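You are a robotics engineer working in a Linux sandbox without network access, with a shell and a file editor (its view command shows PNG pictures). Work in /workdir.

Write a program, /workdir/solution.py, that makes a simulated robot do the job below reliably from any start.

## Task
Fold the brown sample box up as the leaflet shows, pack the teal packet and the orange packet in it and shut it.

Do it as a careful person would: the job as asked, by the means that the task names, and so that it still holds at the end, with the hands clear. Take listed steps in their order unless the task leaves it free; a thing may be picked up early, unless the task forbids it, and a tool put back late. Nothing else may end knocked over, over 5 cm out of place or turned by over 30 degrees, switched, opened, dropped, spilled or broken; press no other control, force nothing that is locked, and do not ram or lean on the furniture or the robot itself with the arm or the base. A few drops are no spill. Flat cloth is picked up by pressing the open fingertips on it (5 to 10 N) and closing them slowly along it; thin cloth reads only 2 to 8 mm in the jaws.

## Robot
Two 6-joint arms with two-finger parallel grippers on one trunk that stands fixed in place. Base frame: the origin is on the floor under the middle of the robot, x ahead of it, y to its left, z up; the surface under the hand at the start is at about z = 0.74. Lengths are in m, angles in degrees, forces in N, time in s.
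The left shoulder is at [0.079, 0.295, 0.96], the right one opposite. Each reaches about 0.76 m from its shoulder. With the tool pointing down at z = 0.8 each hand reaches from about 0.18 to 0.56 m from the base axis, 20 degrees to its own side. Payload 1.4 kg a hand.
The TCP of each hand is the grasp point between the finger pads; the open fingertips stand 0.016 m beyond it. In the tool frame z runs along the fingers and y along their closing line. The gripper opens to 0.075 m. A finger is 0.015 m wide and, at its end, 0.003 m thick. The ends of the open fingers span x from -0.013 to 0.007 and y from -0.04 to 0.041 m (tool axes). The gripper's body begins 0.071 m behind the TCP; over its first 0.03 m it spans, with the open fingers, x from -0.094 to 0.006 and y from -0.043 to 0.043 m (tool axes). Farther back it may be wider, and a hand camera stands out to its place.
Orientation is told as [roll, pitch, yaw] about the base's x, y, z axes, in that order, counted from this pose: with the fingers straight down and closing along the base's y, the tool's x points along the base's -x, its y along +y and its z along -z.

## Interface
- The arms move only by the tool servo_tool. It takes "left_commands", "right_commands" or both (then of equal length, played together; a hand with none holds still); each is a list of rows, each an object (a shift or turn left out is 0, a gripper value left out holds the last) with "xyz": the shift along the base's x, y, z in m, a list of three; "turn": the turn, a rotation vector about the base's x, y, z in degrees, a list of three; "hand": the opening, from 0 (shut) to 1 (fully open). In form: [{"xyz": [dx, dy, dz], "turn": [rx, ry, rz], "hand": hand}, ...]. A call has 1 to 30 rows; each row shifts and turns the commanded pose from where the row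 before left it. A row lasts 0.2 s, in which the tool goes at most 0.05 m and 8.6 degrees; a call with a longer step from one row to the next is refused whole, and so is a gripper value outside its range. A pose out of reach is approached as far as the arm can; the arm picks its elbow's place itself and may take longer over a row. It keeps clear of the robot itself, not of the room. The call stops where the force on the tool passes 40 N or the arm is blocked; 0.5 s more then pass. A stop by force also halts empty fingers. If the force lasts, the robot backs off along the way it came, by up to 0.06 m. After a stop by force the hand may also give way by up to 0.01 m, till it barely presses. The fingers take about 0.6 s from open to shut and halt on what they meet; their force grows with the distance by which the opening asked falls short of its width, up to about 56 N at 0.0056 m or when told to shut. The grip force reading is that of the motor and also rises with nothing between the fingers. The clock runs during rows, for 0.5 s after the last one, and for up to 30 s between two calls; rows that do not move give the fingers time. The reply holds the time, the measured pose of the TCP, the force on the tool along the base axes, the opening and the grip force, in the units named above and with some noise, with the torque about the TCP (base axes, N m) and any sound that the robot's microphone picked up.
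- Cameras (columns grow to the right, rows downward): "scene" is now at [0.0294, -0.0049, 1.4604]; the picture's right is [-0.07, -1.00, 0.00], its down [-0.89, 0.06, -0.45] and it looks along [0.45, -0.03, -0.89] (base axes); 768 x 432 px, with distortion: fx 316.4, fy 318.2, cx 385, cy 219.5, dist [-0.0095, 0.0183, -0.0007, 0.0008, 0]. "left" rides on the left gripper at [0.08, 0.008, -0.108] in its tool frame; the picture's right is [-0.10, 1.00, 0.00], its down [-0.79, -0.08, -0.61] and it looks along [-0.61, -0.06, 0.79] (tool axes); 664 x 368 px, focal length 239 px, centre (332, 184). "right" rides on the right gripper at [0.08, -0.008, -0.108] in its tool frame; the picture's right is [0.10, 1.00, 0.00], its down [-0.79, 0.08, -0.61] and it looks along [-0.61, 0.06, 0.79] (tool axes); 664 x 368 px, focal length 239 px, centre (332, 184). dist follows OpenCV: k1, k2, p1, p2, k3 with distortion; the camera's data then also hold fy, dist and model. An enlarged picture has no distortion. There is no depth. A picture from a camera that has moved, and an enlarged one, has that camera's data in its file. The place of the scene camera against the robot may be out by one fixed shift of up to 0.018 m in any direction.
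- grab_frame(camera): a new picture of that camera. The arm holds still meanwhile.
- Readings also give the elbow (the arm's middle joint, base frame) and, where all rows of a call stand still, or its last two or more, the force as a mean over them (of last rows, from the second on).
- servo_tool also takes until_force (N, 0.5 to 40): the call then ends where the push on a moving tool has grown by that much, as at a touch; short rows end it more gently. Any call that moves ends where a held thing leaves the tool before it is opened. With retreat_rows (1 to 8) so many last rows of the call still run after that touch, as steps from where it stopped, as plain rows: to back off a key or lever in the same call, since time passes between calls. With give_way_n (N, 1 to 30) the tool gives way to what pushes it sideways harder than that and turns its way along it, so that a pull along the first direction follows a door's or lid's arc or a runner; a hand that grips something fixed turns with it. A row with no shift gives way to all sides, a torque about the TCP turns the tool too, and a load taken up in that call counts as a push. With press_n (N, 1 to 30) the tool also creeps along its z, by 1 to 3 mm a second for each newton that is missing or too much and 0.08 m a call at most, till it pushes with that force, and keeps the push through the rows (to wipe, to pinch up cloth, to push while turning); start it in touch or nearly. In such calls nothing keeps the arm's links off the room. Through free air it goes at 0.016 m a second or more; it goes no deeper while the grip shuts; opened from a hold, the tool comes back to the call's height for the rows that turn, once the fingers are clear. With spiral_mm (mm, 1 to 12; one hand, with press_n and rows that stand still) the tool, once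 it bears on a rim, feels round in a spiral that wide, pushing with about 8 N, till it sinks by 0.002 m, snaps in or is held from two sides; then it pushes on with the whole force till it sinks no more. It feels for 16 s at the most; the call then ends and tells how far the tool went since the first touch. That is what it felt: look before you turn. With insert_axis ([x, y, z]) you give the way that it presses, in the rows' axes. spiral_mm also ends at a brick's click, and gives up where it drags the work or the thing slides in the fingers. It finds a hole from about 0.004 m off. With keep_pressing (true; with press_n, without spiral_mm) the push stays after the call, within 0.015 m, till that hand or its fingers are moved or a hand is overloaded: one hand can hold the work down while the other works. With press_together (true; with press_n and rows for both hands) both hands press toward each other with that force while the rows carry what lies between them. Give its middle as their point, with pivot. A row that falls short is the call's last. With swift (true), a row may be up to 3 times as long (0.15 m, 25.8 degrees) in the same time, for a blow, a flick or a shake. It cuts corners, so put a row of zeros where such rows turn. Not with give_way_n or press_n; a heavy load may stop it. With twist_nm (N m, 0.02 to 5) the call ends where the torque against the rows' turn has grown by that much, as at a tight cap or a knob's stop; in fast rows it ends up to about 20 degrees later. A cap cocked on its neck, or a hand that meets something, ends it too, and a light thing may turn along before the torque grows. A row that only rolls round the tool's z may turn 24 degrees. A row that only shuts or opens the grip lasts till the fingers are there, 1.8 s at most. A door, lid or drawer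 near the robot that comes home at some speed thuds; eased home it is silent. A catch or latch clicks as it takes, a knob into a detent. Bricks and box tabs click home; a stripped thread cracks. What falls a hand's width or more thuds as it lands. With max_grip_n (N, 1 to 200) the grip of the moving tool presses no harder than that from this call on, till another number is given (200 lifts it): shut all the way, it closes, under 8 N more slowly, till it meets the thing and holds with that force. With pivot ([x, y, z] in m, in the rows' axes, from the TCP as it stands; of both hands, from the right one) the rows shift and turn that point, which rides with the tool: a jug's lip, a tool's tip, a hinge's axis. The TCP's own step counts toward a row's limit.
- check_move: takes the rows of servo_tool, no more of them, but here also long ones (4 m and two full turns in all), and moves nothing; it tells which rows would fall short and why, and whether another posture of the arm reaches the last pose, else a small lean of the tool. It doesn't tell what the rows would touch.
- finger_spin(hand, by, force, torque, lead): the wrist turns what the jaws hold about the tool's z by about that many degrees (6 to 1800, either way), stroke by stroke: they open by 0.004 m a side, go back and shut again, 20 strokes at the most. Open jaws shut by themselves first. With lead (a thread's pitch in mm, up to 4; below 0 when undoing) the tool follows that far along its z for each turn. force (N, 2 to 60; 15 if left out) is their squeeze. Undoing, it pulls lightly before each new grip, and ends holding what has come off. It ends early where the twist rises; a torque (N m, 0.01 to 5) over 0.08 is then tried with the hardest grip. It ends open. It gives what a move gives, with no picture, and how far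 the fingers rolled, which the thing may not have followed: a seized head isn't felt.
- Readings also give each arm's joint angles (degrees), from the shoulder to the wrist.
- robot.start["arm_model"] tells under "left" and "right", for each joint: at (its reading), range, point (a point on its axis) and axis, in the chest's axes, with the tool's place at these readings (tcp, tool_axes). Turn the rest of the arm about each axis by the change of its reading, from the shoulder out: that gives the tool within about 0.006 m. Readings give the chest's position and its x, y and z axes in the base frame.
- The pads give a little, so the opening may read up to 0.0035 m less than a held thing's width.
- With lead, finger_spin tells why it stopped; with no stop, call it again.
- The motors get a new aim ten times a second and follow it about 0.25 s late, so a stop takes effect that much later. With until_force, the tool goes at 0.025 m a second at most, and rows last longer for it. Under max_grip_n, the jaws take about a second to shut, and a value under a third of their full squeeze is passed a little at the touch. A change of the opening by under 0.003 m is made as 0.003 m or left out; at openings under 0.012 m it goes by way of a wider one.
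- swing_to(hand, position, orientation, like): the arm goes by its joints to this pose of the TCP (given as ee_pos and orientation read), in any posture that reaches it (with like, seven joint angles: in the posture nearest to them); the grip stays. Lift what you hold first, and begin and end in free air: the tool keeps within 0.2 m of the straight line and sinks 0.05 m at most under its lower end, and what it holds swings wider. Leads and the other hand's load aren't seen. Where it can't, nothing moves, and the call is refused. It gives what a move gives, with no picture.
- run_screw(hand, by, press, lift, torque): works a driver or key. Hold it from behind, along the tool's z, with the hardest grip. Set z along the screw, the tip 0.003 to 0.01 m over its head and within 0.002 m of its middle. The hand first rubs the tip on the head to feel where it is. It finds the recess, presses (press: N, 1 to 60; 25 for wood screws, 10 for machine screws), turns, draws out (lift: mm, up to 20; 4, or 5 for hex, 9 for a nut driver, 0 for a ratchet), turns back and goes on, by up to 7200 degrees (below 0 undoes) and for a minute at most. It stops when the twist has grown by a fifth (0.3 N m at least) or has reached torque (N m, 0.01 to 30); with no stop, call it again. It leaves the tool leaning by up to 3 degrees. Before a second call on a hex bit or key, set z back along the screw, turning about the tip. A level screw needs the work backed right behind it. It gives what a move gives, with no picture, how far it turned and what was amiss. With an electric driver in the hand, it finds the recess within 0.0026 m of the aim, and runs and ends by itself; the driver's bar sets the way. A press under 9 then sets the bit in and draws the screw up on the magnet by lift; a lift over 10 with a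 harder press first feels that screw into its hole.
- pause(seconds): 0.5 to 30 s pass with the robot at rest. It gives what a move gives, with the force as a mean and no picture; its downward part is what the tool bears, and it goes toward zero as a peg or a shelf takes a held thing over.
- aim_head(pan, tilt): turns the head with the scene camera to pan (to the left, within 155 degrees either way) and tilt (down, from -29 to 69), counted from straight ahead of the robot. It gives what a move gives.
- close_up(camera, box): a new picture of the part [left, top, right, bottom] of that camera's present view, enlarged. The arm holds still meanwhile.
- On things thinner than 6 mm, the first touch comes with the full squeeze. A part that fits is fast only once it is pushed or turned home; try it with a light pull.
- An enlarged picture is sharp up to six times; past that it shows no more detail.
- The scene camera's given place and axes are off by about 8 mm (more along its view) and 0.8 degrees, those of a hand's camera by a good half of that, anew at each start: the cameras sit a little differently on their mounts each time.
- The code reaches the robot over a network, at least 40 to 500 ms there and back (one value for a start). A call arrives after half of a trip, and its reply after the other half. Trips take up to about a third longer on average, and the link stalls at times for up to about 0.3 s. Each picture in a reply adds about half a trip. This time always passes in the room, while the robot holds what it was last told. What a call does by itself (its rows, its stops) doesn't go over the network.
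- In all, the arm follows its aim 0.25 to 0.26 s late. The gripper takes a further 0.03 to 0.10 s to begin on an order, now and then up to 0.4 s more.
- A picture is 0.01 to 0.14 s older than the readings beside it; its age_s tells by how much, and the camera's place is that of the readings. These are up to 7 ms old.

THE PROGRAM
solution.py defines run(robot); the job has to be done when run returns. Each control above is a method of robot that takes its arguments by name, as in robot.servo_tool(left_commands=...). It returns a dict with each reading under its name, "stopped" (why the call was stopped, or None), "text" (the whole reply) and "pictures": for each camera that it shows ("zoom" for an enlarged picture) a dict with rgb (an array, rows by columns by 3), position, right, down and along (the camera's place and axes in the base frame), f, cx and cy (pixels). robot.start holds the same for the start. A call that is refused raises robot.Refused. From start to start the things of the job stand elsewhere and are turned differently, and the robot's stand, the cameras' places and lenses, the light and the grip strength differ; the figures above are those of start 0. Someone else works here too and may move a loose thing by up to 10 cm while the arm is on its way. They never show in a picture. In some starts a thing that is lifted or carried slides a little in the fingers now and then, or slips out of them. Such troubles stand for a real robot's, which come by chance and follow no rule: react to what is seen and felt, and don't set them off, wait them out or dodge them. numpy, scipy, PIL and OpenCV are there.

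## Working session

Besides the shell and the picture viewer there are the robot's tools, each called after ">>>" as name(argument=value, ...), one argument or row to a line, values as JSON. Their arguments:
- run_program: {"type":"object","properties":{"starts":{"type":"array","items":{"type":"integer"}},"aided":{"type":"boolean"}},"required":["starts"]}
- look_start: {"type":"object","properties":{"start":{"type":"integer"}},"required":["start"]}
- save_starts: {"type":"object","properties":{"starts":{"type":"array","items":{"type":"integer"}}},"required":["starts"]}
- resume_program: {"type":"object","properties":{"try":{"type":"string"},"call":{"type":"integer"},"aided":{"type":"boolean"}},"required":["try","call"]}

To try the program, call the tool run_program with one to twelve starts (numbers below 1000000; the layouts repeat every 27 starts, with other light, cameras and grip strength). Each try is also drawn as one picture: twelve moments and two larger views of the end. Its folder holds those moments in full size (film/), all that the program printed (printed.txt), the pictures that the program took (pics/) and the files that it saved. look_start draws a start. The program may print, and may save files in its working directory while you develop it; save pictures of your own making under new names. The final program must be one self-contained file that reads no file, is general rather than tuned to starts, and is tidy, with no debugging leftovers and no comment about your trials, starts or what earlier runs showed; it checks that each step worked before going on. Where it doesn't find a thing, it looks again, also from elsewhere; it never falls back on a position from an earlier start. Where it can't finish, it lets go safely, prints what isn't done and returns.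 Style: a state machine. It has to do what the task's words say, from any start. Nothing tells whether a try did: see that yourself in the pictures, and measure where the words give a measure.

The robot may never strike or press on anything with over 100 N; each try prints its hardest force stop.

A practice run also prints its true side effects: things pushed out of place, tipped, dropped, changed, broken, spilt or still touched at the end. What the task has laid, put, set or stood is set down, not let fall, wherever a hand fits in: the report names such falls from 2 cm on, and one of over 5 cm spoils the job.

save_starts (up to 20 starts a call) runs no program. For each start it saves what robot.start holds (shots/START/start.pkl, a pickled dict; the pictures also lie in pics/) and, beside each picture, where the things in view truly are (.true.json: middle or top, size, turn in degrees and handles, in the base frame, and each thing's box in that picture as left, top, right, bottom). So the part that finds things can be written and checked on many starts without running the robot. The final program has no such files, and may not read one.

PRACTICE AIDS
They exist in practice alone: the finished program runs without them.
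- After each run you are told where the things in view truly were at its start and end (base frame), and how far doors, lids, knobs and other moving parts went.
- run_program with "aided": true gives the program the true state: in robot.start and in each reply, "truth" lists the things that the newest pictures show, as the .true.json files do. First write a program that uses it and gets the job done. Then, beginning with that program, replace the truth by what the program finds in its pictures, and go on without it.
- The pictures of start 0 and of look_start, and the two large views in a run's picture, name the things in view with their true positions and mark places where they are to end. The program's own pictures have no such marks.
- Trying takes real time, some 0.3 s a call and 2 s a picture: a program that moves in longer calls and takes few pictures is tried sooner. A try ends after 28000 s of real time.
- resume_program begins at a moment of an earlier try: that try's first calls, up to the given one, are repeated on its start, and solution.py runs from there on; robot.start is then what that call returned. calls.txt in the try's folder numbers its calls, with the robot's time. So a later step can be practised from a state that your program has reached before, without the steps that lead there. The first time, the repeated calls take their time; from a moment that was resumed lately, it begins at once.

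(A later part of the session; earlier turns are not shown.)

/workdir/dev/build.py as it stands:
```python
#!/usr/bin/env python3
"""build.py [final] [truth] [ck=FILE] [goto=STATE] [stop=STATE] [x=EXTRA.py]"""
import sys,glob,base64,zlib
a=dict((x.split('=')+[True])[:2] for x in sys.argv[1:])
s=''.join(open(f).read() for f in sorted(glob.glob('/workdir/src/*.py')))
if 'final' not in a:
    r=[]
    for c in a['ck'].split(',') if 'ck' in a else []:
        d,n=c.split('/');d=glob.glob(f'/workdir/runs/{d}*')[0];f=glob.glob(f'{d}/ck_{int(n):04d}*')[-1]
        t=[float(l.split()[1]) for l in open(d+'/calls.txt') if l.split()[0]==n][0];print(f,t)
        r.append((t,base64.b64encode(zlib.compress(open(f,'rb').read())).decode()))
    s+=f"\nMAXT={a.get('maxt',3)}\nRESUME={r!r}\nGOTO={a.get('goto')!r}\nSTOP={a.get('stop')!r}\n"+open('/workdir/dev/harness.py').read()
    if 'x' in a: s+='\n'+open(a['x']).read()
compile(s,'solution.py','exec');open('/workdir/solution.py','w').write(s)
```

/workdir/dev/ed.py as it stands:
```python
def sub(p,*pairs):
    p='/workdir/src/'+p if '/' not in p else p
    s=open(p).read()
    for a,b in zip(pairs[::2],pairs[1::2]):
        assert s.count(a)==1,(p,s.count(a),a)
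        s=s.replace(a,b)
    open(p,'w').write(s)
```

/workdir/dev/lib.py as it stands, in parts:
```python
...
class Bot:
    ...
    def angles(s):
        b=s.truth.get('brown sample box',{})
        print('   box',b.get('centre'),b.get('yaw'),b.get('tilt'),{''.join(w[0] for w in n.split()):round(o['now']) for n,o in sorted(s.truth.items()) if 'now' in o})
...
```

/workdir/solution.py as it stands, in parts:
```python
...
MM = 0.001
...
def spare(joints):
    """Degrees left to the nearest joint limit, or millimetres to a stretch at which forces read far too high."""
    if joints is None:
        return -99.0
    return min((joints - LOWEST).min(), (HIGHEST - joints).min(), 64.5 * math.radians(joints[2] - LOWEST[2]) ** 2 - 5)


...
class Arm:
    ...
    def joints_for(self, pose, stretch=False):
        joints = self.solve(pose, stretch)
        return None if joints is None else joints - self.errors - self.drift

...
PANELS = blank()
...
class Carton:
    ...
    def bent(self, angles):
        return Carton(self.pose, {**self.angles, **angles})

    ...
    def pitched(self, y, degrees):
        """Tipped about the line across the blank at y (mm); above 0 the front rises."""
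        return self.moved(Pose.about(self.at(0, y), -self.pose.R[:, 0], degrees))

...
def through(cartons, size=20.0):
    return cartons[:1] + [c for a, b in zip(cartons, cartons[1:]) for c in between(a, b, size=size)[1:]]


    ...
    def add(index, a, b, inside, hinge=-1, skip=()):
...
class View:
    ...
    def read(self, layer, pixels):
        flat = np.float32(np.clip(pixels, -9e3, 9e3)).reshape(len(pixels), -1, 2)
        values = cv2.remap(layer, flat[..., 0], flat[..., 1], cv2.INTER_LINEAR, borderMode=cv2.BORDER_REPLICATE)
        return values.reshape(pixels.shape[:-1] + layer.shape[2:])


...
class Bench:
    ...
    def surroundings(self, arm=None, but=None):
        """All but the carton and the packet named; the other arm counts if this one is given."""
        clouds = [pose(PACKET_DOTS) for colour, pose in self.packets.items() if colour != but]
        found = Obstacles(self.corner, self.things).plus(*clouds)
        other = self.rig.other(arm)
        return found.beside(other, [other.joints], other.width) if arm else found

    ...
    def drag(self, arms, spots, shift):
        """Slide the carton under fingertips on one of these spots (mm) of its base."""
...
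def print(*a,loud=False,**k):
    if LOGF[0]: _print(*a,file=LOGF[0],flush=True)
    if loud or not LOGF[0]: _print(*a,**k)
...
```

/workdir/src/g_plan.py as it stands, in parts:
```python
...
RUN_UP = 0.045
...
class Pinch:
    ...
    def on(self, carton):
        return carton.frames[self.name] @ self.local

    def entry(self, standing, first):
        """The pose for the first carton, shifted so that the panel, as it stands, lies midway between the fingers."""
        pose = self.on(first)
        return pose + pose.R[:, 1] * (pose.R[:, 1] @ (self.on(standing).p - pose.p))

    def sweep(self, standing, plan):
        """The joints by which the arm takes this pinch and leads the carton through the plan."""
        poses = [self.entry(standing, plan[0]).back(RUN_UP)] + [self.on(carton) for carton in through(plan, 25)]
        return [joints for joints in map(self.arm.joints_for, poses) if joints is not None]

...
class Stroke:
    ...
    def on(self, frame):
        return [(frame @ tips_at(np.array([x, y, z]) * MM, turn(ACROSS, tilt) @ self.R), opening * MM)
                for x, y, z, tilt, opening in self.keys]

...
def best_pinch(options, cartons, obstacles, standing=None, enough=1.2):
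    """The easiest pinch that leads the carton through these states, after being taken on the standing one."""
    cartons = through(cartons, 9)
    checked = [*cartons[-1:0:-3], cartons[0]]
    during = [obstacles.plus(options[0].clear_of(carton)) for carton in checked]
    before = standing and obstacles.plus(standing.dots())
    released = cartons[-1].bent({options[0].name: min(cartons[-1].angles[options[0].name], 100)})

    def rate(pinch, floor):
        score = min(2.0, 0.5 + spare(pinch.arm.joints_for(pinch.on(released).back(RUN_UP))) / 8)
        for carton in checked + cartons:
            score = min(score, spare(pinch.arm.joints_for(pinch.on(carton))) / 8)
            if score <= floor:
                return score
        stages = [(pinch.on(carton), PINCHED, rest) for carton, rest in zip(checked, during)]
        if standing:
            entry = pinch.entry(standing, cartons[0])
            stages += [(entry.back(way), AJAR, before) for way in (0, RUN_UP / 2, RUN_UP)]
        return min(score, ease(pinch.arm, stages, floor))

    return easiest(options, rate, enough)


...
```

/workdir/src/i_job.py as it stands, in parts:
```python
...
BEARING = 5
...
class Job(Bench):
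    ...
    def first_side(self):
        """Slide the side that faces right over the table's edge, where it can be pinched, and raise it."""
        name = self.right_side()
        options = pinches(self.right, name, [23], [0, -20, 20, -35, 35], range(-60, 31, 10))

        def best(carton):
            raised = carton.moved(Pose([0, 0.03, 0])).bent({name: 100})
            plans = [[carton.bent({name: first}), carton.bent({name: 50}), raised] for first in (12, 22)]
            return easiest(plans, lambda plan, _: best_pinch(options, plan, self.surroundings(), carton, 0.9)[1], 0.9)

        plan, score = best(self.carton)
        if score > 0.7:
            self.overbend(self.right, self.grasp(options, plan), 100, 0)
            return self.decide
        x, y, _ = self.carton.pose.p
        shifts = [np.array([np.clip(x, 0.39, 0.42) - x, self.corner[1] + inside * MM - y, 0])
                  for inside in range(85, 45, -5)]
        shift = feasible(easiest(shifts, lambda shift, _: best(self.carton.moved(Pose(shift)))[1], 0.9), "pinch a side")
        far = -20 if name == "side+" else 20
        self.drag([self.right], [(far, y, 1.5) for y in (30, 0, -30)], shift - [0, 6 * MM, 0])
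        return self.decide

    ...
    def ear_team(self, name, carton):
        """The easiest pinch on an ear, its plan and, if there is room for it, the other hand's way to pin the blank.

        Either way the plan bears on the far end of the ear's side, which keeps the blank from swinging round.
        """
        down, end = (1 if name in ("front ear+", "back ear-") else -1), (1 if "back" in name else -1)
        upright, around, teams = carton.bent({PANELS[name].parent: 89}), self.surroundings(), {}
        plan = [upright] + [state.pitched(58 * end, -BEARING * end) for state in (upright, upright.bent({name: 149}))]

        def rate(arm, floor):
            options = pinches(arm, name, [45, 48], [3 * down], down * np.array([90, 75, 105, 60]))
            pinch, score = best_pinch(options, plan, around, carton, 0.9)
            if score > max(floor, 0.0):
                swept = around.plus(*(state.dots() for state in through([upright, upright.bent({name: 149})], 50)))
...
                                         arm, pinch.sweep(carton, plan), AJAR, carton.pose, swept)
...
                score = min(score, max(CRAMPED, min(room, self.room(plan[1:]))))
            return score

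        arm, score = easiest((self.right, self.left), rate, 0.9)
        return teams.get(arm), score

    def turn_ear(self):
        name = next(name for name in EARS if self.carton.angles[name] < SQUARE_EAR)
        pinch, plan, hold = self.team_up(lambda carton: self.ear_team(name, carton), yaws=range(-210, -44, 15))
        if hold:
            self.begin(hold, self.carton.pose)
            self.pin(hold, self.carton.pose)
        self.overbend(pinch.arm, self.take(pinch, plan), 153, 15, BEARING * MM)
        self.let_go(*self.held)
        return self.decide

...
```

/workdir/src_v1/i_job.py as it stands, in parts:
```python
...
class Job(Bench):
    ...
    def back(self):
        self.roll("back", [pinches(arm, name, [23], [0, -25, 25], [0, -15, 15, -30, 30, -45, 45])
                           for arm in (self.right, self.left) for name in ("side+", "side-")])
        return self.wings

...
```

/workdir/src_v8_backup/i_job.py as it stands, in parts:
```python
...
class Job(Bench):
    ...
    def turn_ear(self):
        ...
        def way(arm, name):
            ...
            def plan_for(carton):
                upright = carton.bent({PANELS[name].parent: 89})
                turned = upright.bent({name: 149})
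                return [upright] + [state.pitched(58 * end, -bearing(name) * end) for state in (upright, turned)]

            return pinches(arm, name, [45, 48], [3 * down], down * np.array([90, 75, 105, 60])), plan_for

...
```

```bash
cd /workdir && python3 - <<'EOF'
import sys;sys.path.insert(0,'dev')
from ed import sub
sub('g_plan.py','''    def sweep(self, standing, plan):
        """The joints by which the arm takes this pinch and leads the carton through the plan."""
        poses = [self.entry(standing, plan[0]).back(RUN_UP)] + [self.on(carton) for carton in through(plan, 25)]
''','''    def exit(self, last):
        """The pose to which the fingers draw back once the panel has come back from this state to about square."""
        return self.on(last.bent({self.name: min(last.angles[self.name], 100)})).back(RUN_UP)

    def sweep(self, standing, plan):
        """The joints by which the arm takes this pinch, leads the carton through the plan and leaves."""
        poses = [self.entry(standing, plan[0]).back(RUN_UP), *map(self.on, through(plan, 25)), self.exit(plan[-1])]
''','''    released = cartons[-1].bent({options[0].name: min(cartons[-1].angles[options[0].name], 100)})
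''','','spare(pinch.arm.joints_for(pinch.on(released).back(RUN_UP))) / 8)','spare(pinch.arm.joints_for(pinch.exit(cartons[-1]))) / 8)')
sub('i_job.py','''        self.drag([self.right], [(far, y, 1.5) for y in (30, 0, -30)], shift - [0, 6 * MM, 0])
''','''        slack = np.clip(4 * (self.tries["first_side"] - 1), 6, 20) * MM
        self.drag([self.right], [(far, y, 1.5) for y in (30, 0, -30)], shift - [0, slack, 0])
''','''        upright, around, teams = carton.bent({PANELS[name].parent: 89}), self.surroundings(), {}
        plan = [upright] + [state.pitched(58 * end, -BEARING * end) for state in (upright, upright.bent({name: 149}))]
''','''        upright = carton.bent({PANELS[name].parent: 89})
        level = [upright, upright.bent({name: 149})]
        plan = [upright] + [state.pitched(58 * end, -BEARING * end) for state in level]
        around, teams = self.surroundings(), {}
''','''through([upright, upright.bent({name: 149})], 50)''','through(level, 50)',
'''    def turn_ear(self):
''','''    def turn_ear(self):
        """Turn in the next ear and hold it there till it stays square."""
''')
EOF
sed -n '/def holds/,/def roll/p' src/i_job.py; python3 dev/build.py final; awk 'length>120{print FILENAME": "FNR}' solution.py; python3 -m pyflakes solution.py 2>&1 | head; (STOP=raise_front timeout 280 python3 dev/dry.py 9 2 1 0 > /tmp/dry_a9.txt 2>&1 & STOP=raise_front timeout 280 python3 dev/dry.py 24 25 26 23 > /tmp/dry_b9.txt 2>&1; wait);  cat /tmp/dry_a9.txt /tmp/dry_b9.txt | sed 's/ s1:.* sq:[^ ]* ear/ ear/' | cut -c1-260
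```

```text
    def holds(self, carton, ys, leans=(0, 15, 28)):
        """The ways to pin the blank so far (mm) along it, where it lies on the table."""
        return pins(self.rig.arms, [(x, y, 1.5) for y in ys for x in (0, -40, 40)
                                    if (carton.at(x, y)[:2] - self.corner).min() > 0.012], leans)

    def ear_team(self, name, carton):
        """The easiest pinch on an ear, its plan and, if there is room for it, the other hand's way to pin the blank.

        Either way the plan bears on the far end of the ear's side, which keeps the blank from swinging round.
        """
        down, end = (1 if name in ("front ear+", "back ear-") else -1), (1 if "back" in name else -1)
        upright = carton.bent({PANELS[name].parent: 89})
        level = [upright, upright.bent({name: 149})]
        plan = [upright] + [state.pitched(58 * end, -BEARING * end) for state in level]
        around, teams = self.surroundings(), {}

        def rate(arm, floor):
            options = pinches(arm, name, [45, 48], [3 * down], down * np.array([90, 75, 105, 60]))
            pinch, score = best_pinch(options, plan, around, carton, 0.9)
            if score > max(floor, 0.0):
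                swept = around.plus(*(state.dots() for state in through(level, 50)))
                hold, room = best_helper(self.holds(carton, (-148, 195), (20, 40)),
                                         arm, pinch.sweep(carton, plan), AJAR, carton.pose, swept)
                teams[arm] = pinch, plan, hold if room > FEASIBLE else None
                score = min(score, max(CRAMPED, min(room, self.room(plan[1:]))))
            return score

        arm, score = easiest((self.right, self.left), rate, 0.9)
        return teams.get(arm), score

    def turn_ear(self):
        """Turn in the next ear and hold it there till it stays square."""
        name = next(name for name in EARS if self.carton.angles[name] < SQUARE_EAR)
        pinch, plan, hold = self.team_up(lambda carton: self.ear_team(name, carton), yaws=range(-210, -44, 15))
        if hold:
            self.begin(hold, self.carton.pose)
            self.pin(hold, self.carton.pose)
        self.overbend(pinch.arm, self.take(pinch, plan), 153, 15, BEARING * MM)
        self.let_go(*self.held)
        return self.decide

    def roll(self, name, rest):
python3.13: No module named pyflakes
9 [ 0.21 -0.23]  ear:>(38,-15,-75)Rp(40,195)L[74s] ear:p(0,-148)L ear:>(46,-3,150)RRp(0,195)L[93s] ear:p(0,195)L | 176s carries 4
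2 [ 0.31 -0.33]  ear:>(42,-21,-120)RR[42s] ear:>(42,-21,-180)Rp(0,-148)R ear:>(38,-25,-150)Rp(-40,-148)R[25s] ear:p(-40,-148)R | 76s carries 3
24 [ 0.16 -0.13]  ear:>(42,3,-60)Rp(40,-148)L[40s] ear:>(38,-1,-60)Rp(40,-148)L ear:>(42,-1,-180)Lp(-40,-148)R[71s] ear:>(42,-1,-165)Rp(0,-148)R | 122s carries 6
25 [ 0.16 -0.13]  ear:>(38,11,-180)Lp(40,195)L[35s] ear:>(38,3,-165)Rp(40,-148)R ear:p(-40,-148)R ear:p(0,-148)R | 55s carries 3
```

```bash
cd /workdir && python3 dev/build.py final && cp solution.py solution_v9.py && rm -rf src_v9 && cp -r src src_v9 && python3 - <<'EOF'
import ast,re
s=open('/workdir/solution.py').read();t=ast.parse(s)
names=set()
for n in ast.walk(t):
    if isinstance(n,(ast.FunctionDef,ast.ClassDef)): names.add(n.name)
for n in t.body:
    if isinstance(n,ast.Assign):
        for x in n.targets:
            for y in ast.walk(x):
                if isinstance(y,ast.Name): names.add(y.id)
print([n for n in names if len(re.findall(r'\b'+n+r'\b',s))<2 and not n.startswith('__')])
EOF
```

```text
[]
```

>>> run_program(
  starts=[162,164,166,169,171,174,177,181,183,185,186,188],
)

```text
start 162: the program ran to its end; ended at 1725 s after 899 calls; force stops 0; side effects: none; picture: runs/108_start162/film.png
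truly, at the start (base frame, m): brown sample box middle [0.386, -0.034, 0.741], turned -114.0 degrees; teal packet middle [0.317, 0.179, 0.749], turned -1.0 degrees; brown sample box inside top [0.388, -0.035, 0.743], turned -114.0 degrees; orange packet middle [0.532, 0.175, 0.749], turned -48.0 degrees; spool of white cord middle [0.45, 0.31, 0.763], turned 180.0 degrees; brown sample box left front ear middle [0.345, 0.088, 0.741], turned to -0.0 degrees (shut 90.0, open 0.0); brown sample box right front ear middle [0.268, -0.086, 0.741], turned to -0.0 degrees (shut 90.0, open 0.0); brown sample box right side middle [0.348, -0.122, 0.741], turned to -0.0 degrees (shut 90.0, open 0.0); brown sample box front wall middle [0.308, 0.0, 0.741], turned to -0.0 degrees (shut 90.0, open 0.0); brown sample box wall top middle [0.283, 0.011, 0.741], turned to -0.0 degrees (shut 90.0, open 0.0); brown sample box inner wall middle [0.258, 0.022, 0.741], turned to 0.0 degrees (shut 90.0, open 0.0); brown sample box left side middle [0.425, 0.053, 0.741], turned to -0.0 degrees (shut 90.0, open 0.0); brown sample box right back ear middle [0.426, -0.156, 0.741], turned to 0.0 degrees (shut 90.0, open 0.0); brown sample box back wall middle [0.465, -0.069, 0.741], turned to -0.0 degrees (shut 90.0, open 0.0); brown sample box left back ear middle [0.503, 0.019, 0.741], turned to 0.0 degrees (shut 90.0, open 0.0); brown sample box right lid wing middle [0.507, -0.18, 0.741], turned to 0.0 degrees (shut 90.0, open 0.0)
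truly, at the end (base frame, m): brown sample box middle [0.397, -0.054, 0.741], turned -32.0 degrees; blue shorts middle [0.494, 0.58, 0.773], its own corners (two of the hem, then the upper outer ends) [[0.449, 0.591, 0.741], [0.457, 0.462, 0.741], [0.562, 0.462, 0.746], [0.587, 0.611, 0.742]], the middle of its top edge [0.514, 0.505, 0.741], 18% lying open; spool of white cord middle [0.45, 0.31, 0.763], turned 180.0 degrees; brown sample box wall top middle [0.366, -0.103, 0.79], turned to 80.4 degrees (shut 90.0, open 0.0); brown sample box front wall middle [0.365, -0.106, 0.766], turned to 89.5 degrees (shut 90.0, open 0.0)
truly, parts that move: brown sample box left front ear turns from 90 (shut) to 0 (open) degrees: -0 at the start, -34.5 to 151.5 on the way, 89.6 at the end; brown sample box right front ear turns from 90 (shut) to 0 (open) degrees: -0 at the start, -12.2 to 152.3 on the way, 89.6 at the end; brown sample box right side turns from 90 (shut) to 0 (open) degrees: -0 at the start, -0 to 142.2 on the way, 90.2 at the end; brown sample box front wall turns from 90 (shut) to 0 (open) degrees: -0 at the start, -7.2 to 90.7 on the way, 89.5 at the end; brown sample box wall top turns from 90 (shut) to 0 (open) degrees: -0 at the start, -0.1 to 97.8 on the way, 80.4 at the end; brown sample box inner wall turns from 90 (shut) to 0 (open) degrees: 0 at the start, 0 to 100.5 on the way, 98.7 at the end; brown sample box left side turns from 90 (shut) to 0 (open) degrees: -0 at the start, -0 to 150 on the way, 90.1 at the end; brown sample box right back ear turns from 90 (shut) to 0 (open) degrees: 0 at the start, -12.4 to 152.4 on the way, 89.4 at the end

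start 164: the program ran to its end; ended at 2015 s after 1008 calls; force stops 0; side effects: none; picture: runs/108_start164/film.png
truly, at the start (base frame, m): brown sample box middle [0.452, -0.204, 0.741], turned -88.0 degrees; teal packet middle [0.411, 0.045, 0.749], turned -56.0 degrees; brown sample box inside top [0.453, -0.204, 0.743], turned -88.0 degrees; orange packet middle [0.56, -0.015, 0.749], turned 22.0 degrees; brown sample box wall top middle [0.339, -0.209, 0.741], turned to -0.0 degrees (shut 90.0, open 0.0); brown sample box front wall middle [0.366, -0.207, 0.741], turned to -0.0 degrees (shut 90.0, open 0.0); brown sample box inner wall middle [0.312, -0.21, 0.741], turned to -0.0 degrees (shut 90.0, open 0.0); brown sample box left front ear middle [0.361, -0.112, 0.741], turned to -0.0 degrees (shut 90.0, open 0.0); brown sample box right front ear middle [0.368, -0.303, 0.741], turned to -0.0 degrees (shut 90.0, open 0.0); brown sample box left side middle [0.448, -0.108, 0.741], turned to -0.0 degrees (shut 90.0, open 0.0); brown sample box right side middle [0.455, -0.3, 0.741], turned to -0.0 degrees (shut 90.0, open 0.0); brown sample box back wall middle [0.537, -0.201, 0.741], turned to -0.0 degrees (shut 90.0, open 0.0); brown sample box left back ear middle [0.533, -0.105, 0.741], turned to 0.0 degrees (shut 90.0, open 0.0); spool of white cord middle [0.55, 0.16, 0.763], turned 180.0 degrees; brown sample box right back ear middle [0.541, -0.296, 0.741], turned to 0.0 degrees (shut 90.0, open 0.0); brown sample box lid middle [0.618, -0.198, 0.741], turned to -0.0 degrees (shut 90.0, open 0.0)
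truly, at the end (base frame, m): brown sample box middle [0.393, -0.177, 0.741], turned -161.0 degrees; teal packet middle [0.363, -0.187, 0.752], turned -161.0 degrees; brown sample box right lid wing middle [0.334, -0.201, 0.773], turned to 102.5 degrees (shut 90.0, open 0.0); brown sample box back wall middle [0.413, -0.236, 0.766], turned to 87.4 degrees (shut 90.0, open 0.0); brown sample box right side middle [0.326, -0.199, 0.766], turned to 91.6 degrees (shut 90.0, open 0.0); brown sample box lid middle [0.395, -0.183, 0.79], turned to 91.7 degrees (shut 90.0, open 0.0); blue shorts middle [0.594, 0.43, 0.773], its own corners (two of the hem, then the upper outer ends) [[0.548, 0.441, 0.741], [0.557, 0.312, 0.741], [0.662, 0.312, 0.746], [0.687, 0.46, 0.742]], the middle of its top edge [0.614, 0.355, 0.741], 18% lying open; brown sample box wall top middle [0.374, -0.121, 0.79], turned to 80.6 degrees (shut 90.0, open 0.0); brown sample box lid flap middle [0.377, -0.129, 0.772], turned to 87.8 degrees (shut 90.0, open 0.0); brown sample box left lid wing middle [0.455, -0.16, 0.773], turned to 98.3 degrees (shut 90.0, open 0.0); brown sample box inner wall middle [0.376, -0.125, 0.767], turned to 98.4 degrees (shut 90.0, open 0.0); brown sample box front wall middle [0.373, -0.118, 0.766], turned to 89.5 degrees (shut 90.0, open 0.0); brown sample box left side middle [0.461, -0.154, 0.766], turned to 89.1 degrees (shut 90.0, open 0.0)
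truly, parts that move: brown sample box wall top turns from 90 (shut) to 0 (open) degrees: -0 at the start, -0 to 98.6 on the way, 80.6 at the end; brown sample box front wall turns from 90 (shut) to 0 (open) degrees: -0 at the start, -4.3 to 90.6 on the way, 89.5 at the end; brown sample box inner wall turns from 90 (shut) to 0 (open) degrees: -0 at the start, -0 to 110.7 on the way, 98.4 at the end; brown sample box left front ear turns from 90 (shut) to 0 (open) degrees: -0 at the start, -17.3 to 155.3 on the way, 89.6 at the end; brown sample box right front ear turns from 90 (shut) to 0 (open) degrees: -0 at the start, -35.2 to 153.8 on the way, 89.6 at the end; brown sample box left side turns from 90 (shut) to 0 (open) degrees: -0 at the start, -0 to 144.1 on the way, 89.1 at the end; brown sample box right side turns from 90 (shut) to 0 (open) degrees: -0 at the start, -0 to 150.1 on the way, 91.6 at the end; brown sample box back wall turns from 90 (shut) to 0 (open) degrees: -0 at the start, -1.3 to 90.5 on the way, 87.4 at the end
lock_front: the tabs did not click home

start 166: the program ran to its end; ended at 1799 s after 931 calls; force stops 0; side effects: none; picture: runs/108_start166/film.png
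truly, at the start (base frame, m): brown sample box middle [0.395, -0.08, 0.741], turned 65.0 degrees; teal packet middle [0.339, 0.148, 0.749], turned -72.0 degrees; brown sample box inside top [0.393, -0.079, 0.743], turned 65.0 degrees; orange packet middle [0.447, 0.124, 0.749], turned -124.0 degrees; brown sample box left back ear middle [0.277, -0.13, 0.741], turned to 0.0 degrees (shut 90.0, open 0.0); brown sample box left side middle [0.354, -0.167, 0.741], turned to -0.0 degrees (shut 90.0, open 0.0); brown sample box back wall middle [0.317, -0.044, 0.741], turned to -0.0 degrees (shut 90.0, open 0.0); brown sample box left lid wing middle [0.206, -0.085, 0.741], turned to 0.0 degrees (shut 90.0, open 0.0); brown sample box lid middle [0.244, -0.01, 0.741], turned to -0.0 degrees (shut 90.0, open 0.0); brown sample box left front ear middle [0.433, -0.204, 0.741], turned to -0.0 degrees (shut 90.0, open 0.0); brown sample box front wall middle [0.472, -0.116, 0.741], turned to -0.0 degrees (shut 90.0, open 0.0); brown sample box right back ear middle [0.358, 0.043, 0.741], turned to 0.0 degrees (shut 90.0, open 0.0); brown sample box right side middle [0.435, 0.007, 0.741], turned to -0.0 degrees (shut 90.0, open 0.0); brown sample box wall top middle [0.497, -0.128, 0.741], turned to -0.0 degrees (shut 90.0, open 0.0); brown sample box right lid wing middle [0.277, 0.068, 0.741], turned to 0.0 degrees (shut 90.0, open 0.0); brown sample box lid flap middle [0.175, 0.023, 0.741], turned to -0.0 degrees (shut 90.0, open 0.0)
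truly, at the end (base frame, m): brown sample box middle [0.408, -0.034, 0.741], turned -140.0 degrees; blue shorts middle [0.494, 0.53, 0.773], its own corners (two of the hem, then the upper outer ends) [[0.448, 0.541, 0.741], [0.457, 0.412, 0.741], [0.562, 0.412, 0.746], [0.587, 0.561, 0.742]], the middle of its top edge [0.514, 0.455, 0.741], 18% lying open; spool of white cord middle [0.45, 0.26, 0.763], turned 180.0 degrees
truly, parts that move: brown sample box left back ear turns from 90 (shut) to 0 (open) degrees: 0 at the start, -34.8 to 152 on the way, 89.4 at the end; brown sample box left side turns from 90 (shut) to 0 (open) degrees: -0 at the start, -0 to 149.9 on the way, 90.1 at the end; brown sample box back wall turns from 90 (shut) to 0 (open) degrees: -0 at the start, -1 to 90.5 on the way, 87.4 at the end; brown sample box left lid wing turns from 90 (shut) to 0 (open) degrees: 0 at the start, 0 to 172 on the way, 98.5 at the end; brown sample box lid turns from 90 (shut) to 0 (open) degrees: -0 at the start, -0.4 to 92.2 on the way, 92.2 at the end; brown sample box left front ear turns from 90 (shut) to 0 (open) degrees: -0 at the start, -34.2 to 151.7 on the way, 89.6 at the end; brown sample box front wall turns from 90 (shut) to 0 (open) degrees: -0 at the start, -8.5 to 90.8 on the way, 89.5 at the end; brown sample box right back ear turns from 90 (shut) to 0 (open) degrees: 0 at the start, -13.3 to 152.5 on the way, 89.5 at the end

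start 169: the program ran to its end; ended at 1983 s after 990 calls; force stops 0; side effects: none; picture: runs/108_start169/film.png
truly, at the start (base frame, m): brown sample box middle [0.444, -0.117, 0.741], turned -79.0 degrees; teal packet middle [0.347, 0.073, 0.749], turned -172.0 degrees; brown sample box inside top [0.446, -0.117, 0.743], turned -79.0 degrees; orange packet middle [0.627, 0.088, 0.749], turned -152.0 degrees; spool of white cord middle [0.5, 0.21, 0.763], turned 180.0 degrees; brown sample box left side middle [0.426, -0.024, 0.741], turned to -0.0 degrees (shut 90.0, open 0.0); brown sample box left front ear middle [0.34, -0.041, 0.741], turned to -0.0 degrees (shut 90.0, open 0.0); brown sample box left back ear middle [0.509, -0.007, 0.741], turned to 0.0 degrees (shut 90.0, open 0.0); brown sample box left lid wing middle [0.594, -0.001, 0.741], turned to 0.0 degrees (shut 90.0, open 0.0); brown sample box front wall middle [0.36, -0.134, 0.741], turned to -0.0 degrees (shut 90.0, open 0.0); brown sample box wall top middle [0.334, -0.14, 0.741], turned to -0.0 degrees (shut 90.0, open 0.0); brown sample box right front ear middle [0.378, -0.228, 0.741], turned to -0.0 degrees (shut 90.0, open 0.0); brown sample box inner wall middle [0.307, -0.145, 0.741], turned to 0.0 degrees (shut 90.0, open 0.0); brown sample box back wall middle [0.529, -0.101, 0.741], turned to -0.0 degrees (shut 90.0, open 0.0); blue shorts middle [0.544, 0.48, 0.773], its own corners (two of the hem, then the upper outer ends) [[0.498, 0.491, 0.741], [0.507, 0.362, 0.741], [0.612, 0.362, 0.746], [0.637, 0.511, 0.742]], the middle of its top edge [0.564, 0.405, 0.741], 18% lying open; brown sample box right side middle [0.463, -0.211, 0.741], turned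 to -0.0 degrees (shut 90.0, open 0.0)
truly, at the end (base frame, m): brown sample box middle [0.378, -0.151, 0.741], turned -157.0 degrees; blue shorts middle [0.544, 0.48, 0.773], its own corners (two of the hem, then the upper outer ends) [[0.498, 0.491, 0.741], [0.507, 0.362, 0.741], [0.612, 0.362, 0.746], [0.637, 0.511, 0.742]], the middle of its top edge [0.564, 0.405, 0.741], 18% lying open; brown sample box right lid wing middle [0.321, -0.18, 0.772], turned to 100.1 degrees (shut 90.0, open 0.0); brown sample box back wall middle [0.403, -0.208, 0.766], turned to 87.4 degrees (shut 90.0, open 0.0); brown sample box right side middle [0.313, -0.179, 0.766], turned to 91.4 degrees (shut 90.0, open 0.0); brown sample box lid middle [0.381, -0.157, 0.789], turned to 92.6 degrees (shut 90.0, open 0.0); spool of white cord middle [0.5, 0.21, 0.763], turned 180.0 degrees
truly, parts that move: brown sample box left side turns from 90 (shut) to 0 (open) degrees: -0 at the start, -0 to 143.1 on the way, 89.5 at the end; brown sample box left front ear turns from 90 (shut) to 0 (open) degrees: -0 at the start, -14 to 150.8 on the way, 89.6 at the end; brown sample box left back ear turns from 90 (shut) to 0 (open) degrees: 0 at the start, -14.3 to 157.2 on the way, 89.4 at the end; brown sample box left lid wing turns from 90 (shut) to 0 (open) degrees: 0 at the start, 0 to 172 on the way, 103.1 at the end; brown sample box front wall turns from 90 (shut) to 0 (open) degrees: -0 at the start, -6.8 to 91 on the way, 89.5 at the end; brown sample box wall top turns from 90 (shut) to 0 (open) degrees: -0 at the start, -0.1 to 97.8 on the way, 80.6 at the end; brown sample box right front ear turns from 90 (shut) to 0 (open) degrees: -0 at the start, -26.6 to 153.3 on the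 way, 89.6 at the end; brown sample box inner wall turns from 90 (shut) to 0 (open) degrees: 0 at the start, 0 to 108.7 on the way, 98.4 at the end

start 171: the program ran to its end; ended at 2277 s after 972 calls; force stops 0; side effects: none; picture: runs/108_start171/film.png
truly, at the start (base frame, m): brown sample box middle [0.372, -0.024, 0.741], turned -61.0 degrees; teal packet middle [0.271, 0.182, 0.749], turned -41.0 degrees; brown sample box inside top [0.373, -0.023, 0.743], turned -61.0 degrees; orange packet middle [0.385, 0.163, 0.749], turned 124.0 degrees; brown sample box front wall middle [0.297, -0.066, 0.741], turned to -0.0 degrees (shut 90.0, open 0.0); brown sample box wall top middle [0.273, -0.079, 0.741], turned to -0.0 degrees (shut 90.0, open 0.0); brown sample box left front ear middle [0.249, 0.016, 0.741], turned to -0.0 degrees (shut 90.0, open 0.0); brown sample box inner wall middle [0.25, -0.093, 0.741], turned to 0.0 degrees (shut 90.0, open 0.0); spool of white cord middle [0.45, 0.26, 0.763], turned -180.0 degrees; brown sample box left side middle [0.325, 0.059, 0.741], turned to -0.0 degrees (shut 90.0, open 0.0); brown sample box right front ear middle [0.342, -0.15, 0.741], turned to -0.0 degrees (shut 90.0, open 0.0); brown sample box right side middle [0.419, -0.107, 0.741], turned to -0.0 degrees (shut 90.0, open 0.0); brown sample box back wall middle [0.447, 0.018, 0.741], turned to -0.0 degrees (shut 90.0, open 0.0); brown sample box left back ear middle [0.399, 0.101, 0.741], turned to 0.0 degrees (shut 90.0, open 0.0); brown sample box left lid wing middle [0.478, 0.133, 0.741], turned to 0.0 degrees (shut 90.0, open 0.0); brown sample box right back ear middle [0.493, -0.065, 0.741], turned to 0.0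 degrees (shut 90.0, open 0.0)
truly, at the end (base frame, m): brown sample box middle [0.382, -0.106, 0.741], turned -148.0 degrees; blue shorts middle [0.494, 0.531, 0.773], its own corners (two of the hem, then the upper outer ends) [[0.448, 0.541, 0.741], [0.457, 0.412, 0.741], [0.561, 0.413, 0.746], [0.587, 0.561, 0.742]], the middle of its top edge [0.514, 0.455, 0.741], 18% lying open; spool of white cord middle [0.45, 0.26, 0.763], turned -180.0 degrees; brown sample box right back ear middle [0.375, -0.179, 0.765], turned to 89.5 degrees (shut 90.0, open 0.0); brown sample box right lid wing middle [0.33, -0.143, 0.773], turned to 102.7 degrees (shut 90.0, open 0.0); brown sample box right side middle [0.321, -0.144, 0.766], turned to 90.9 degrees (shut 90.0, open 0.0); brown sample box back wall middle [0.415, -0.16, 0.766], turned to 87.4 degrees (shut 90.0, open 0.0); brown sample box lid middle [0.385, -0.112, 0.79], turned to 92.1 degrees (shut 90.0, open 0.0)
truly, parts that move: brown sample box front wall turns from 90 (shut) to 0 (open) degrees: -0 at the start, -8 to 90.7 on the way, 89.4 at the end; brown sample box wall top turns from 90 (shut) to 0 (open) degrees: -0 at the start, -0.1 to 97.5 on the way, 83.8 at the end; brown sample box left front ear turns from 90 (shut) to 0 (open) degrees: -0 at the start, -14 to 151.3 on the way, 89.6 at the end; brown sample box inner wall turns from 90 (shut) to 0 (open) degrees: 0 at the start, 0 to 100.4 on the way, 95.3 at the end; brown sample box left side turns from 90 (shut) to 0 (open) degrees: -0 at the start, -0 to 143.1 on the way, 89.1 at the end; brown sample box right front ear turns from 90 (shut) to 0 (open) degrees: -0 at the start, -37.1 to 151.7 on the way, 89.6 at the end; brown sample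 box right side turns from 90 (shut) to 0 (open) degrees: -0 at the start, -0 to 150.6 on the way, 90.9 at the end; brown sample box back wall turns from 90 (shut) to 0 (open) degrees: -0 at the start, -0.9 to 90.5 on the way, 87.4 at the end

start 174: the program ran to its end; ended at 2216 s after 1022 calls; force stops 0; side effects: none; picture: runs/108_start174/film.png
truly, at the start (base frame, m): brown sample box middle [0.467, 0.011, 0.741], turned -119.0 degrees; teal packet middle [0.465, 0.335, 0.749], turned 57.0 degrees; brown sample box inside top [0.469, 0.01, 0.743], turned -119.0 degrees; orange packet middle [0.561, 0.182, 0.749], turned 117.0 degrees; brown sample box left front ear middle [0.437, 0.137, 0.741], turned to -0.0 degrees (shut 90.0, open 0.0); brown sample box inner wall middle [0.345, 0.078, 0.741], turned to 0.0 degrees (shut 90.0, open 0.0); brown sample box wall top middle [0.368, 0.065, 0.741], turned to -0.0 degrees (shut 90.0, open 0.0); brown sample box front wall middle [0.392, 0.052, 0.741], turned to -0.0 degrees (shut 90.0, open 0.0); spool of white cord middle [0.55, 0.36, 0.763], turned 180.0 degrees; brown sample box left side middle [0.514, 0.095, 0.741], turned to -0.0 degrees (shut 90.0, open 0.0); brown sample box right front ear middle [0.345, -0.031, 0.741], turned to -0.0 degrees (shut 90.0, open 0.0); brown sample box left back ear middle [0.588, 0.053, 0.741], turned to 0.0 degrees (shut 90.0, open 0.0); brown sample box right side middle [0.421, -0.073, 0.741], turned to -0.0 degrees (shut 90.0, open 0.0); brown sample box right back ear middle [0.496, -0.114, 0.741], turned to 0.0 degrees (shut 90.0, open 0.0); brown sample box back wall middle [0.542, -0.031, 0.741], turned to -0.0 degrees (shut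 90.0, open 0.0)
truly, at the end (base frame, m): brown sample box middle [0.412, -0.012, 0.741], turned -151.0 degrees; brown sample box inside top [0.413, -0.013, 0.743], turned -151.0 degrees; spool of white cord middle [0.55, 0.36, 0.763], turned 180.0 degrees; blue shorts middle [0.594, 0.63, 0.773], its own corners (two of the hem, then the upper outer ends) [[0.549, 0.641, 0.741], [0.557, 0.512, 0.741], [0.662, 0.512, 0.746], [0.687, 0.66, 0.742]], the middle of its top edge [0.614, 0.555, 0.741], 18% lying open
truly, parts that move: brown sample box left front ear turns from 90 (shut) to 0 (open) degrees: -0 at the start, -37.8 to 151.5 on the way, 89.6 at the end; brown sample box inner wall turns from 90 (shut) to 0 (open) degrees: 0 at the start, -0.1 to 109.7 on the way, 94.8 at the end; brown sample box wall top turns from 90 (shut) to 0 (open) degrees: -0 at the start, -0.1 to 98.7 on the way, 84.3 at the end; brown sample box front wall turns from 90 (shut) to 0 (open) degrees: -0 at the start, -8.2 to 90.6 on the way, 89.4 at the end; brown sample box left side turns from 90 (shut) to 0 (open) degrees: -0 at the start, -0 to 150.8 on the way, 90.7 at the end; brown sample box right front ear turns from 90 (shut) to 0 (open) degrees: -0 at the start, -14 to 150.9 on the way, 89.6 at the end; brown sample box left back ear turns from 90 (shut) to 0 (open) degrees: 0 at the start, -38.4 to 154.2 on the way, 89.5 at the end; brown sample box right side turns from 90 (shut) to 0 (open) degrees: -0 at the start, -0.3 to 143.1 on the way, 89.7 at the end

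start 177: the program ran to its end; ended at 2026 s after 994 calls; force stops 0; side effects: none; picture: runs/108_start177/film.png
truly, at the start (base frame, m): brown sample box middle [0.48, -0.11, 0.741], turned -68.0 degrees; teal packet middle [0.402, 0.049, 0.749], turned 95.0 degrees; brown sample box inside top [0.481, -0.11, 0.743], turned -68.0 degrees; orange packet middle [0.305, 0.154, 0.749], turned -67.0 degrees; brown sample box inner wall middle [0.35, -0.164, 0.741], turned to 0.0 degrees (shut 90.0, open 0.0); spool of white cord middle [0.45, 0.21, 0.763], turned 180.0 degrees; brown sample box wall top middle [0.375, -0.154, 0.741], turned to -0.0 degrees (shut 90.0, open 0.0); brown sample box front wall middle [0.4, -0.143, 0.741], turned to -0.0 degrees (shut 90.0, open 0.0); brown sample box left front ear middle [0.362, -0.055, 0.741], turned to -0.0 degrees (shut 90.0, open 0.0); brown sample box right front ear middle [0.435, -0.232, 0.741], turned to -0.0 degrees (shut 90.0, open 0.0); brown sample box left side middle [0.443, -0.022, 0.741], turned to -0.0 degrees (shut 90.0, open 0.0); brown sample box left back ear middle [0.522, 0.01, 0.741], turned to 0.0 degrees (shut 90.0, open 0.0); brown sample box right side middle [0.516, -0.199, 0.741], turned to -0.0 degrees (shut 90.0, open 0.0); brown sample box back wall middle [0.559, -0.078, 0.741], turned to -0.0 degrees (shut 90.0, open 0.0); brown sample box left lid wing middle [0.604, 0.032, 0.741], turned to 0.0 degrees (shut 90.0, open 0.0); brown sample box right back ear middle [0.595, -0.166, 0.741], turned to 0.0 degrees (shut 90.0, open 0.0)
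truly, at the end (base frame, m): brown sample box middle [0.386, -0.089, 0.741], turned -35.0 degrees; blue shorts middle [0.494, 0.48, 0.773], its own corners (two of the hem, then the upper outer ends) [[0.448, 0.491, 0.741], [0.457, 0.362, 0.741], [0.562, 0.362, 0.746], [0.587, 0.511, 0.742]], the middle of its top edge [0.514, 0.405, 0.741], 18% lying open; spool of white cord middle [0.45, 0.21, 0.763], turned 180.0 degrees; brown sample box wall top middle [0.352, -0.137, 0.79], turned to 80.6 degrees (shut 90.0, open 0.0); brown sample box front wall middle [0.351, -0.14, 0.766], turned to 89.5 degrees (shut 90.0, open 0.0); brown sample box inner wall middle [0.355, -0.134, 0.767], turned to 98.5 degrees (shut 90.0, open 0.0); brown sample box lid flap middle [0.357, -0.13, 0.771], turned to 87.5 degrees (shut 90.0, open 0.0); brown sample box left front ear middle [0.317, -0.113, 0.766], turned to 89.6 degrees (shut 90.0, open 0.0)
truly, parts that move: brown sample box inner wall turns from 90 (shut) to 0 (open) degrees: 0 at the start, 0 to 110.9 on the way, 98.5 at the end; brown sample box wall top turns from 90 (shut) to 0 (open) degrees: -0 at the start, -0.1 to 97.7 on the way, 80.6 at the end; brown sample box front wall turns from 90 (shut) to 0 (open) degrees: -0 at the start, -7 to 90.7 on the way, 89.5 at the end; brown sample box left front ear turns from 90 (shut) to 0 (open) degrees: -0 at the start, -13.9 to 151.3 on the way, 89.6 at the end; brown sample box right front ear turns from 90 (shut) to 0 (open) degrees: -0 at the start, -33.3 to 153.5 on the way, 89.6 at the end; brown sample box left side turns from 90 (shut) to 0 (open) degrees: -0 at the start, -0 to 143.1 on the way, 89.2 at the end; brown sample box left back ear turns from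 90 (shut) to 0 (open) degrees: 0 at the start, -14.2 to 151.1 on the way, 89.4 at the end; brown sample box right side turns from 90 (shut) to 0 (open) degrees: -0 at the start, -0 to 149.7 on the way, 91.6 at the end

start 181: the program ran to its end; ended at 1988 s after 1007 calls; force stops 0; side effects: none; picture: runs/108_start181/film.png
truly, at the start (base frame, m): brown sample box middle [0.267, -0.008, 0.741], turned -96.0 degrees; teal packet middle [0.292, 0.201, 0.749], turned 68.0 degrees; brown sample box inside top [0.268, -0.008, 0.743], turned -96.0 degrees; orange packet middle [0.509, 0.177, 0.749], turned 118.0 degrees; brown sample box right side middle [0.257, -0.103, 0.741], turned to -0.0 degrees (shut 90.0, open 0.0); spool of white cord middle [0.4, 0.26, 0.763], turned 180.0 degrees; brown sample box front wall middle [0.181, 0.001, 0.741], turned to -0.0 degrees (shut 90.0, open 0.0); brown sample box right front ear middle [0.17, -0.094, 0.741], turned to -0.0 degrees (shut 90.0, open 0.0); brown sample box right back ear middle [0.342, -0.112, 0.741], turned to 0.0 degrees (shut 90.0, open 0.0); brown sample box back wall middle [0.352, -0.017, 0.741], turned to -0.0 degrees (shut 90.0, open 0.0); brown sample box left side middle [0.276, 0.087, 0.741], turned to -0.0 degrees (shut 90.0, open 0.0); brown sample box left front ear middle [0.189, 0.096, 0.741], turned to -0.0 degrees (shut 90.0, open 0.0); brown sample box left back ear middle [0.361, 0.078, 0.741], turned to 0.0 degrees (shut 90.0, open 0.0); brown sample box right lid wing middle [0.426, -0.109, 0.741], turned to 0.0 degrees (shut 90.0, open 0.0); brown sample box lid middle [0.432, -0.025, 0.741], turned to -0.0 degrees (shut 90.0, open 0.0); brown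 sample box left lid wing middle [0.443, 0.059, 0.741], turned to 0.0 degrees (shut 90.0, open 0.0)
truly, at the end (base frame, m): brown sample box middle [0.372, -0.021, 0.741], turned -164.0 degrees; brown sample box inside top [0.372, -0.023, 0.743], turned -164.0 degrees; blue shorts middle [0.444, 0.531, 0.773], its own corners (two of the hem, then the upper outer ends) [[0.398, 0.541, 0.741], [0.407, 0.412, 0.741], [0.512, 0.412, 0.746], [0.537, 0.561, 0.742]], the middle of its top edge [0.464, 0.455, 0.741], 18% lying open; spool of white cord middle [0.4, 0.26, 0.763], turned 180.0 degrees
truly, parts that move: brown sample box right side turns from 90 (shut) to 0 (open) degrees: -0 at the start, -0 to 149.3 on the way, 91.3 at the end; brown sample box front wall turns from 90 (shut) to 0 (open) degrees: -0 at the start, -0.1 to 90.7 on the way, 89.4 at the end; brown sample box right front ear turns from 90 (shut) to 0 (open) degrees: -0 at the start, -31.5 to 152 on the way, 89.6 at the end; brown sample box right back ear turns from 90 (shut) to 0 (open) degrees: 0 at the start, -32.1 to 151.4 on the way, 89.5 at the end; brown sample box back wall turns from 90 (shut) to 0 (open) degrees: -0 at the start, -1.5 to 90.5 on the way, 87.5 at the end; brown sample box left side turns from 90 (shut) to 0 (open) degrees: -0 at the start, -0 to 141.4 on the way, 89.6 at the end; brown sample box left front ear turns from 90 (shut) to 0 (open) degrees: -0 at the start, -10.3 to 155.7 on the way, 89.6 at the end; brown sample box left back ear turns from 90 (shut) to 0 (open) degrees: 0 at the start, -10.6 to 154.4 on the way, 89.6 at the end

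start 183: the program ran to its end; ended at 2083 s after 1067 calls; force stops 0; side effects: none; picture: runs/108_start183/film.png
truly, at the start (base frame, m): brown sample box middle [0.409, -0.045, 0.741], turned -108.0 degrees; teal packet middle [0.386, 0.17, 0.749], turned 86.0 degrees; brown sample box inside top [0.411, -0.045, 0.743], turned -108.0 degrees; orange packet middle [0.535, 0.22, 0.749], turned -158.0 degrees; brown sample box right front ear middle [0.297, -0.109, 0.741], turned to -0.0 degrees (shut 90.0, open 0.0); brown sample box right side middle [0.38, -0.136, 0.741], turned to -0.0 degrees (shut 90.0, open 0.0); brown sample box front wall middle [0.327, -0.018, 0.741], turned to -0.0 degrees (shut 90.0, open 0.0); brown sample box wall top middle [0.301, -0.01, 0.741], turned to -0.0 degrees (shut 90.0, open 0.0); brown sample box inner wall middle [0.276, -0.002, 0.741], turned to -0.0 degrees (shut 90.0, open 0.0); brown sample box right back ear middle [0.461, -0.162, 0.741], turned to 0.0 degrees (shut 90.0, open 0.0); brown sample box left front ear middle [0.355, 0.073, 0.741], turned to -0.0 degrees (shut 90.0, open 0.0); brown sample box back wall middle [0.491, -0.071, 0.741], turned to -0.0 degrees (shut 90.0, open 0.0); spool of white cord middle [0.5, 0.31, 0.763], turned 180.0 degrees; brown sample box left side middle [0.438, 0.046, 0.741], turned to -0.0 degrees (shut 90.0, open 0.0); brown sample box right lid wing middle [0.544, -0.177, 0.741], turned to 0.0 degrees (shut 90.0, open 0.0); brown sample box left back ear middle [0.519, 0.02, 0.741], turned to 0.0 degrees (shut 90.0, open 0.0)
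truly, at the end (base frame, m): brown sample box middle [0.381, -0.064, 0.741], turned -150.0 degrees; brown sample box inside top [0.382, -0.065, 0.743], turned -150.0 degrees; blue shorts middle [0.544, 0.58, 0.773], its own corners (two of the hem, then the upper outer ends) [[0.499, 0.591, 0.741], [0.507, 0.462, 0.741], [0.612, 0.462, 0.746], [0.637, 0.611, 0.742]], the middle of its top edge [0.564, 0.505, 0.741], 18% lying open; spool of white cord middle [0.5, 0.31, 0.763], turned 180.0 degrees
truly, parts that move: brown sample box right front ear turns from 90 (shut) to 0 (open) degrees: -0 at the start, -13.9 to 153.4 on the way, 89.6 at the end; brown sample box right side turns from 90 (shut) to 0 (open) degrees: -0 at the start, -0 to 143 on the way, 90.7 at the end; brown sample box front wall turns from 90 (shut) to 0 (open) degrees: -0 at the start, -6.4 to 90.7 on the way, 89.5 at the end; brown sample box wall top turns from 90 (shut) to 0 (open) degrees: -0 at the start, -0.1 to 98.3 on the way, 82.3 at the end; brown sample box inner wall turns from 90 (shut) to 0 (open) degrees: -0 at the start, -0 to 109.5 on the way, 97 at the end; brown sample box right back ear turns from 90 (shut) to 0 (open) degrees: 0 at the start, -14.2 to 151.9 on the way, 89.5 at the end; brown sample box left front ear turns from 90 (shut) to 0 (open) degrees: -0 at the start, -35.1 to 153.9 on the way, 89.6 at the end; brown sample box back wall turns from 90 (shut) to 0 (open) degrees: -0 at the start, -4.2 to 90.5 on the way, 87.6 at the end
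lock_front: the inner wall did not fold down
lock_front: the inner wall did not fold down
pack: the fingers did not close on the teal packet

start 185: the program ran to its end; ended at 2111 s after 933 calls; force stops 0; side effects: none; picture: runs/108_start185/film.png
truly, at the start (base frame, m): brown sample box middle [0.487, -0.067, 0.741], turned 58.0 degrees; teal packet middle [0.31, 0.184, 0.749], turned 74.0 degrees; brown sample box inside top [0.485, -0.066, 0.743], turned 58.0 degrees; orange packet middle [0.458, 0.167, 0.749], turned -11.0 degrees; brown sample box lid flap middle [0.28, 0.06, 0.741], turned to 0.0 degrees (shut 90.0, open 0.0); brown sample box right lid wing middle [0.387, 0.094, 0.741], turned to 0.0 degrees (shut 90.0, open 0.0); spool of white cord middle [0.4, 0.26, 0.763], turned 180.0 degrees; brown sample box lid middle [0.345, 0.02, 0.741], turned to -0.0 degrees (shut 90.0, open 0.0); brown sample box right back ear middle [0.464, 0.059, 0.741], turned to 0.0 degrees (shut 90.0, open 0.0); brown sample box left lid wing middle [0.298, -0.051, 0.741], turned to 0.0 degrees (shut 90.0, open 0.0); brown sample box back wall middle [0.414, -0.022, 0.741], turned to -0.0 degrees (shut 90.0, open 0.0); brown sample box left back ear middle [0.364, -0.104, 0.741], turned to 0.0 degrees (shut 90.0, open 0.0); brown sample box right side middle [0.537, 0.015, 0.741], turned to -0.0 degrees (shut 90.0, open 0.0); brown sample box left side middle [0.437, -0.148, 0.741], turned to -0.0 degrees (shut 90.0, open 0.0); brown sample box left front ear middle [0.511, -0.194, 0.741], turned to -0.0 degrees (shut 90.0, open 0.0); brown sample box right front ear middle [0.611, -0.031, 0.741], turned to -0.0 degrees (shut 90.0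, open 0.0)
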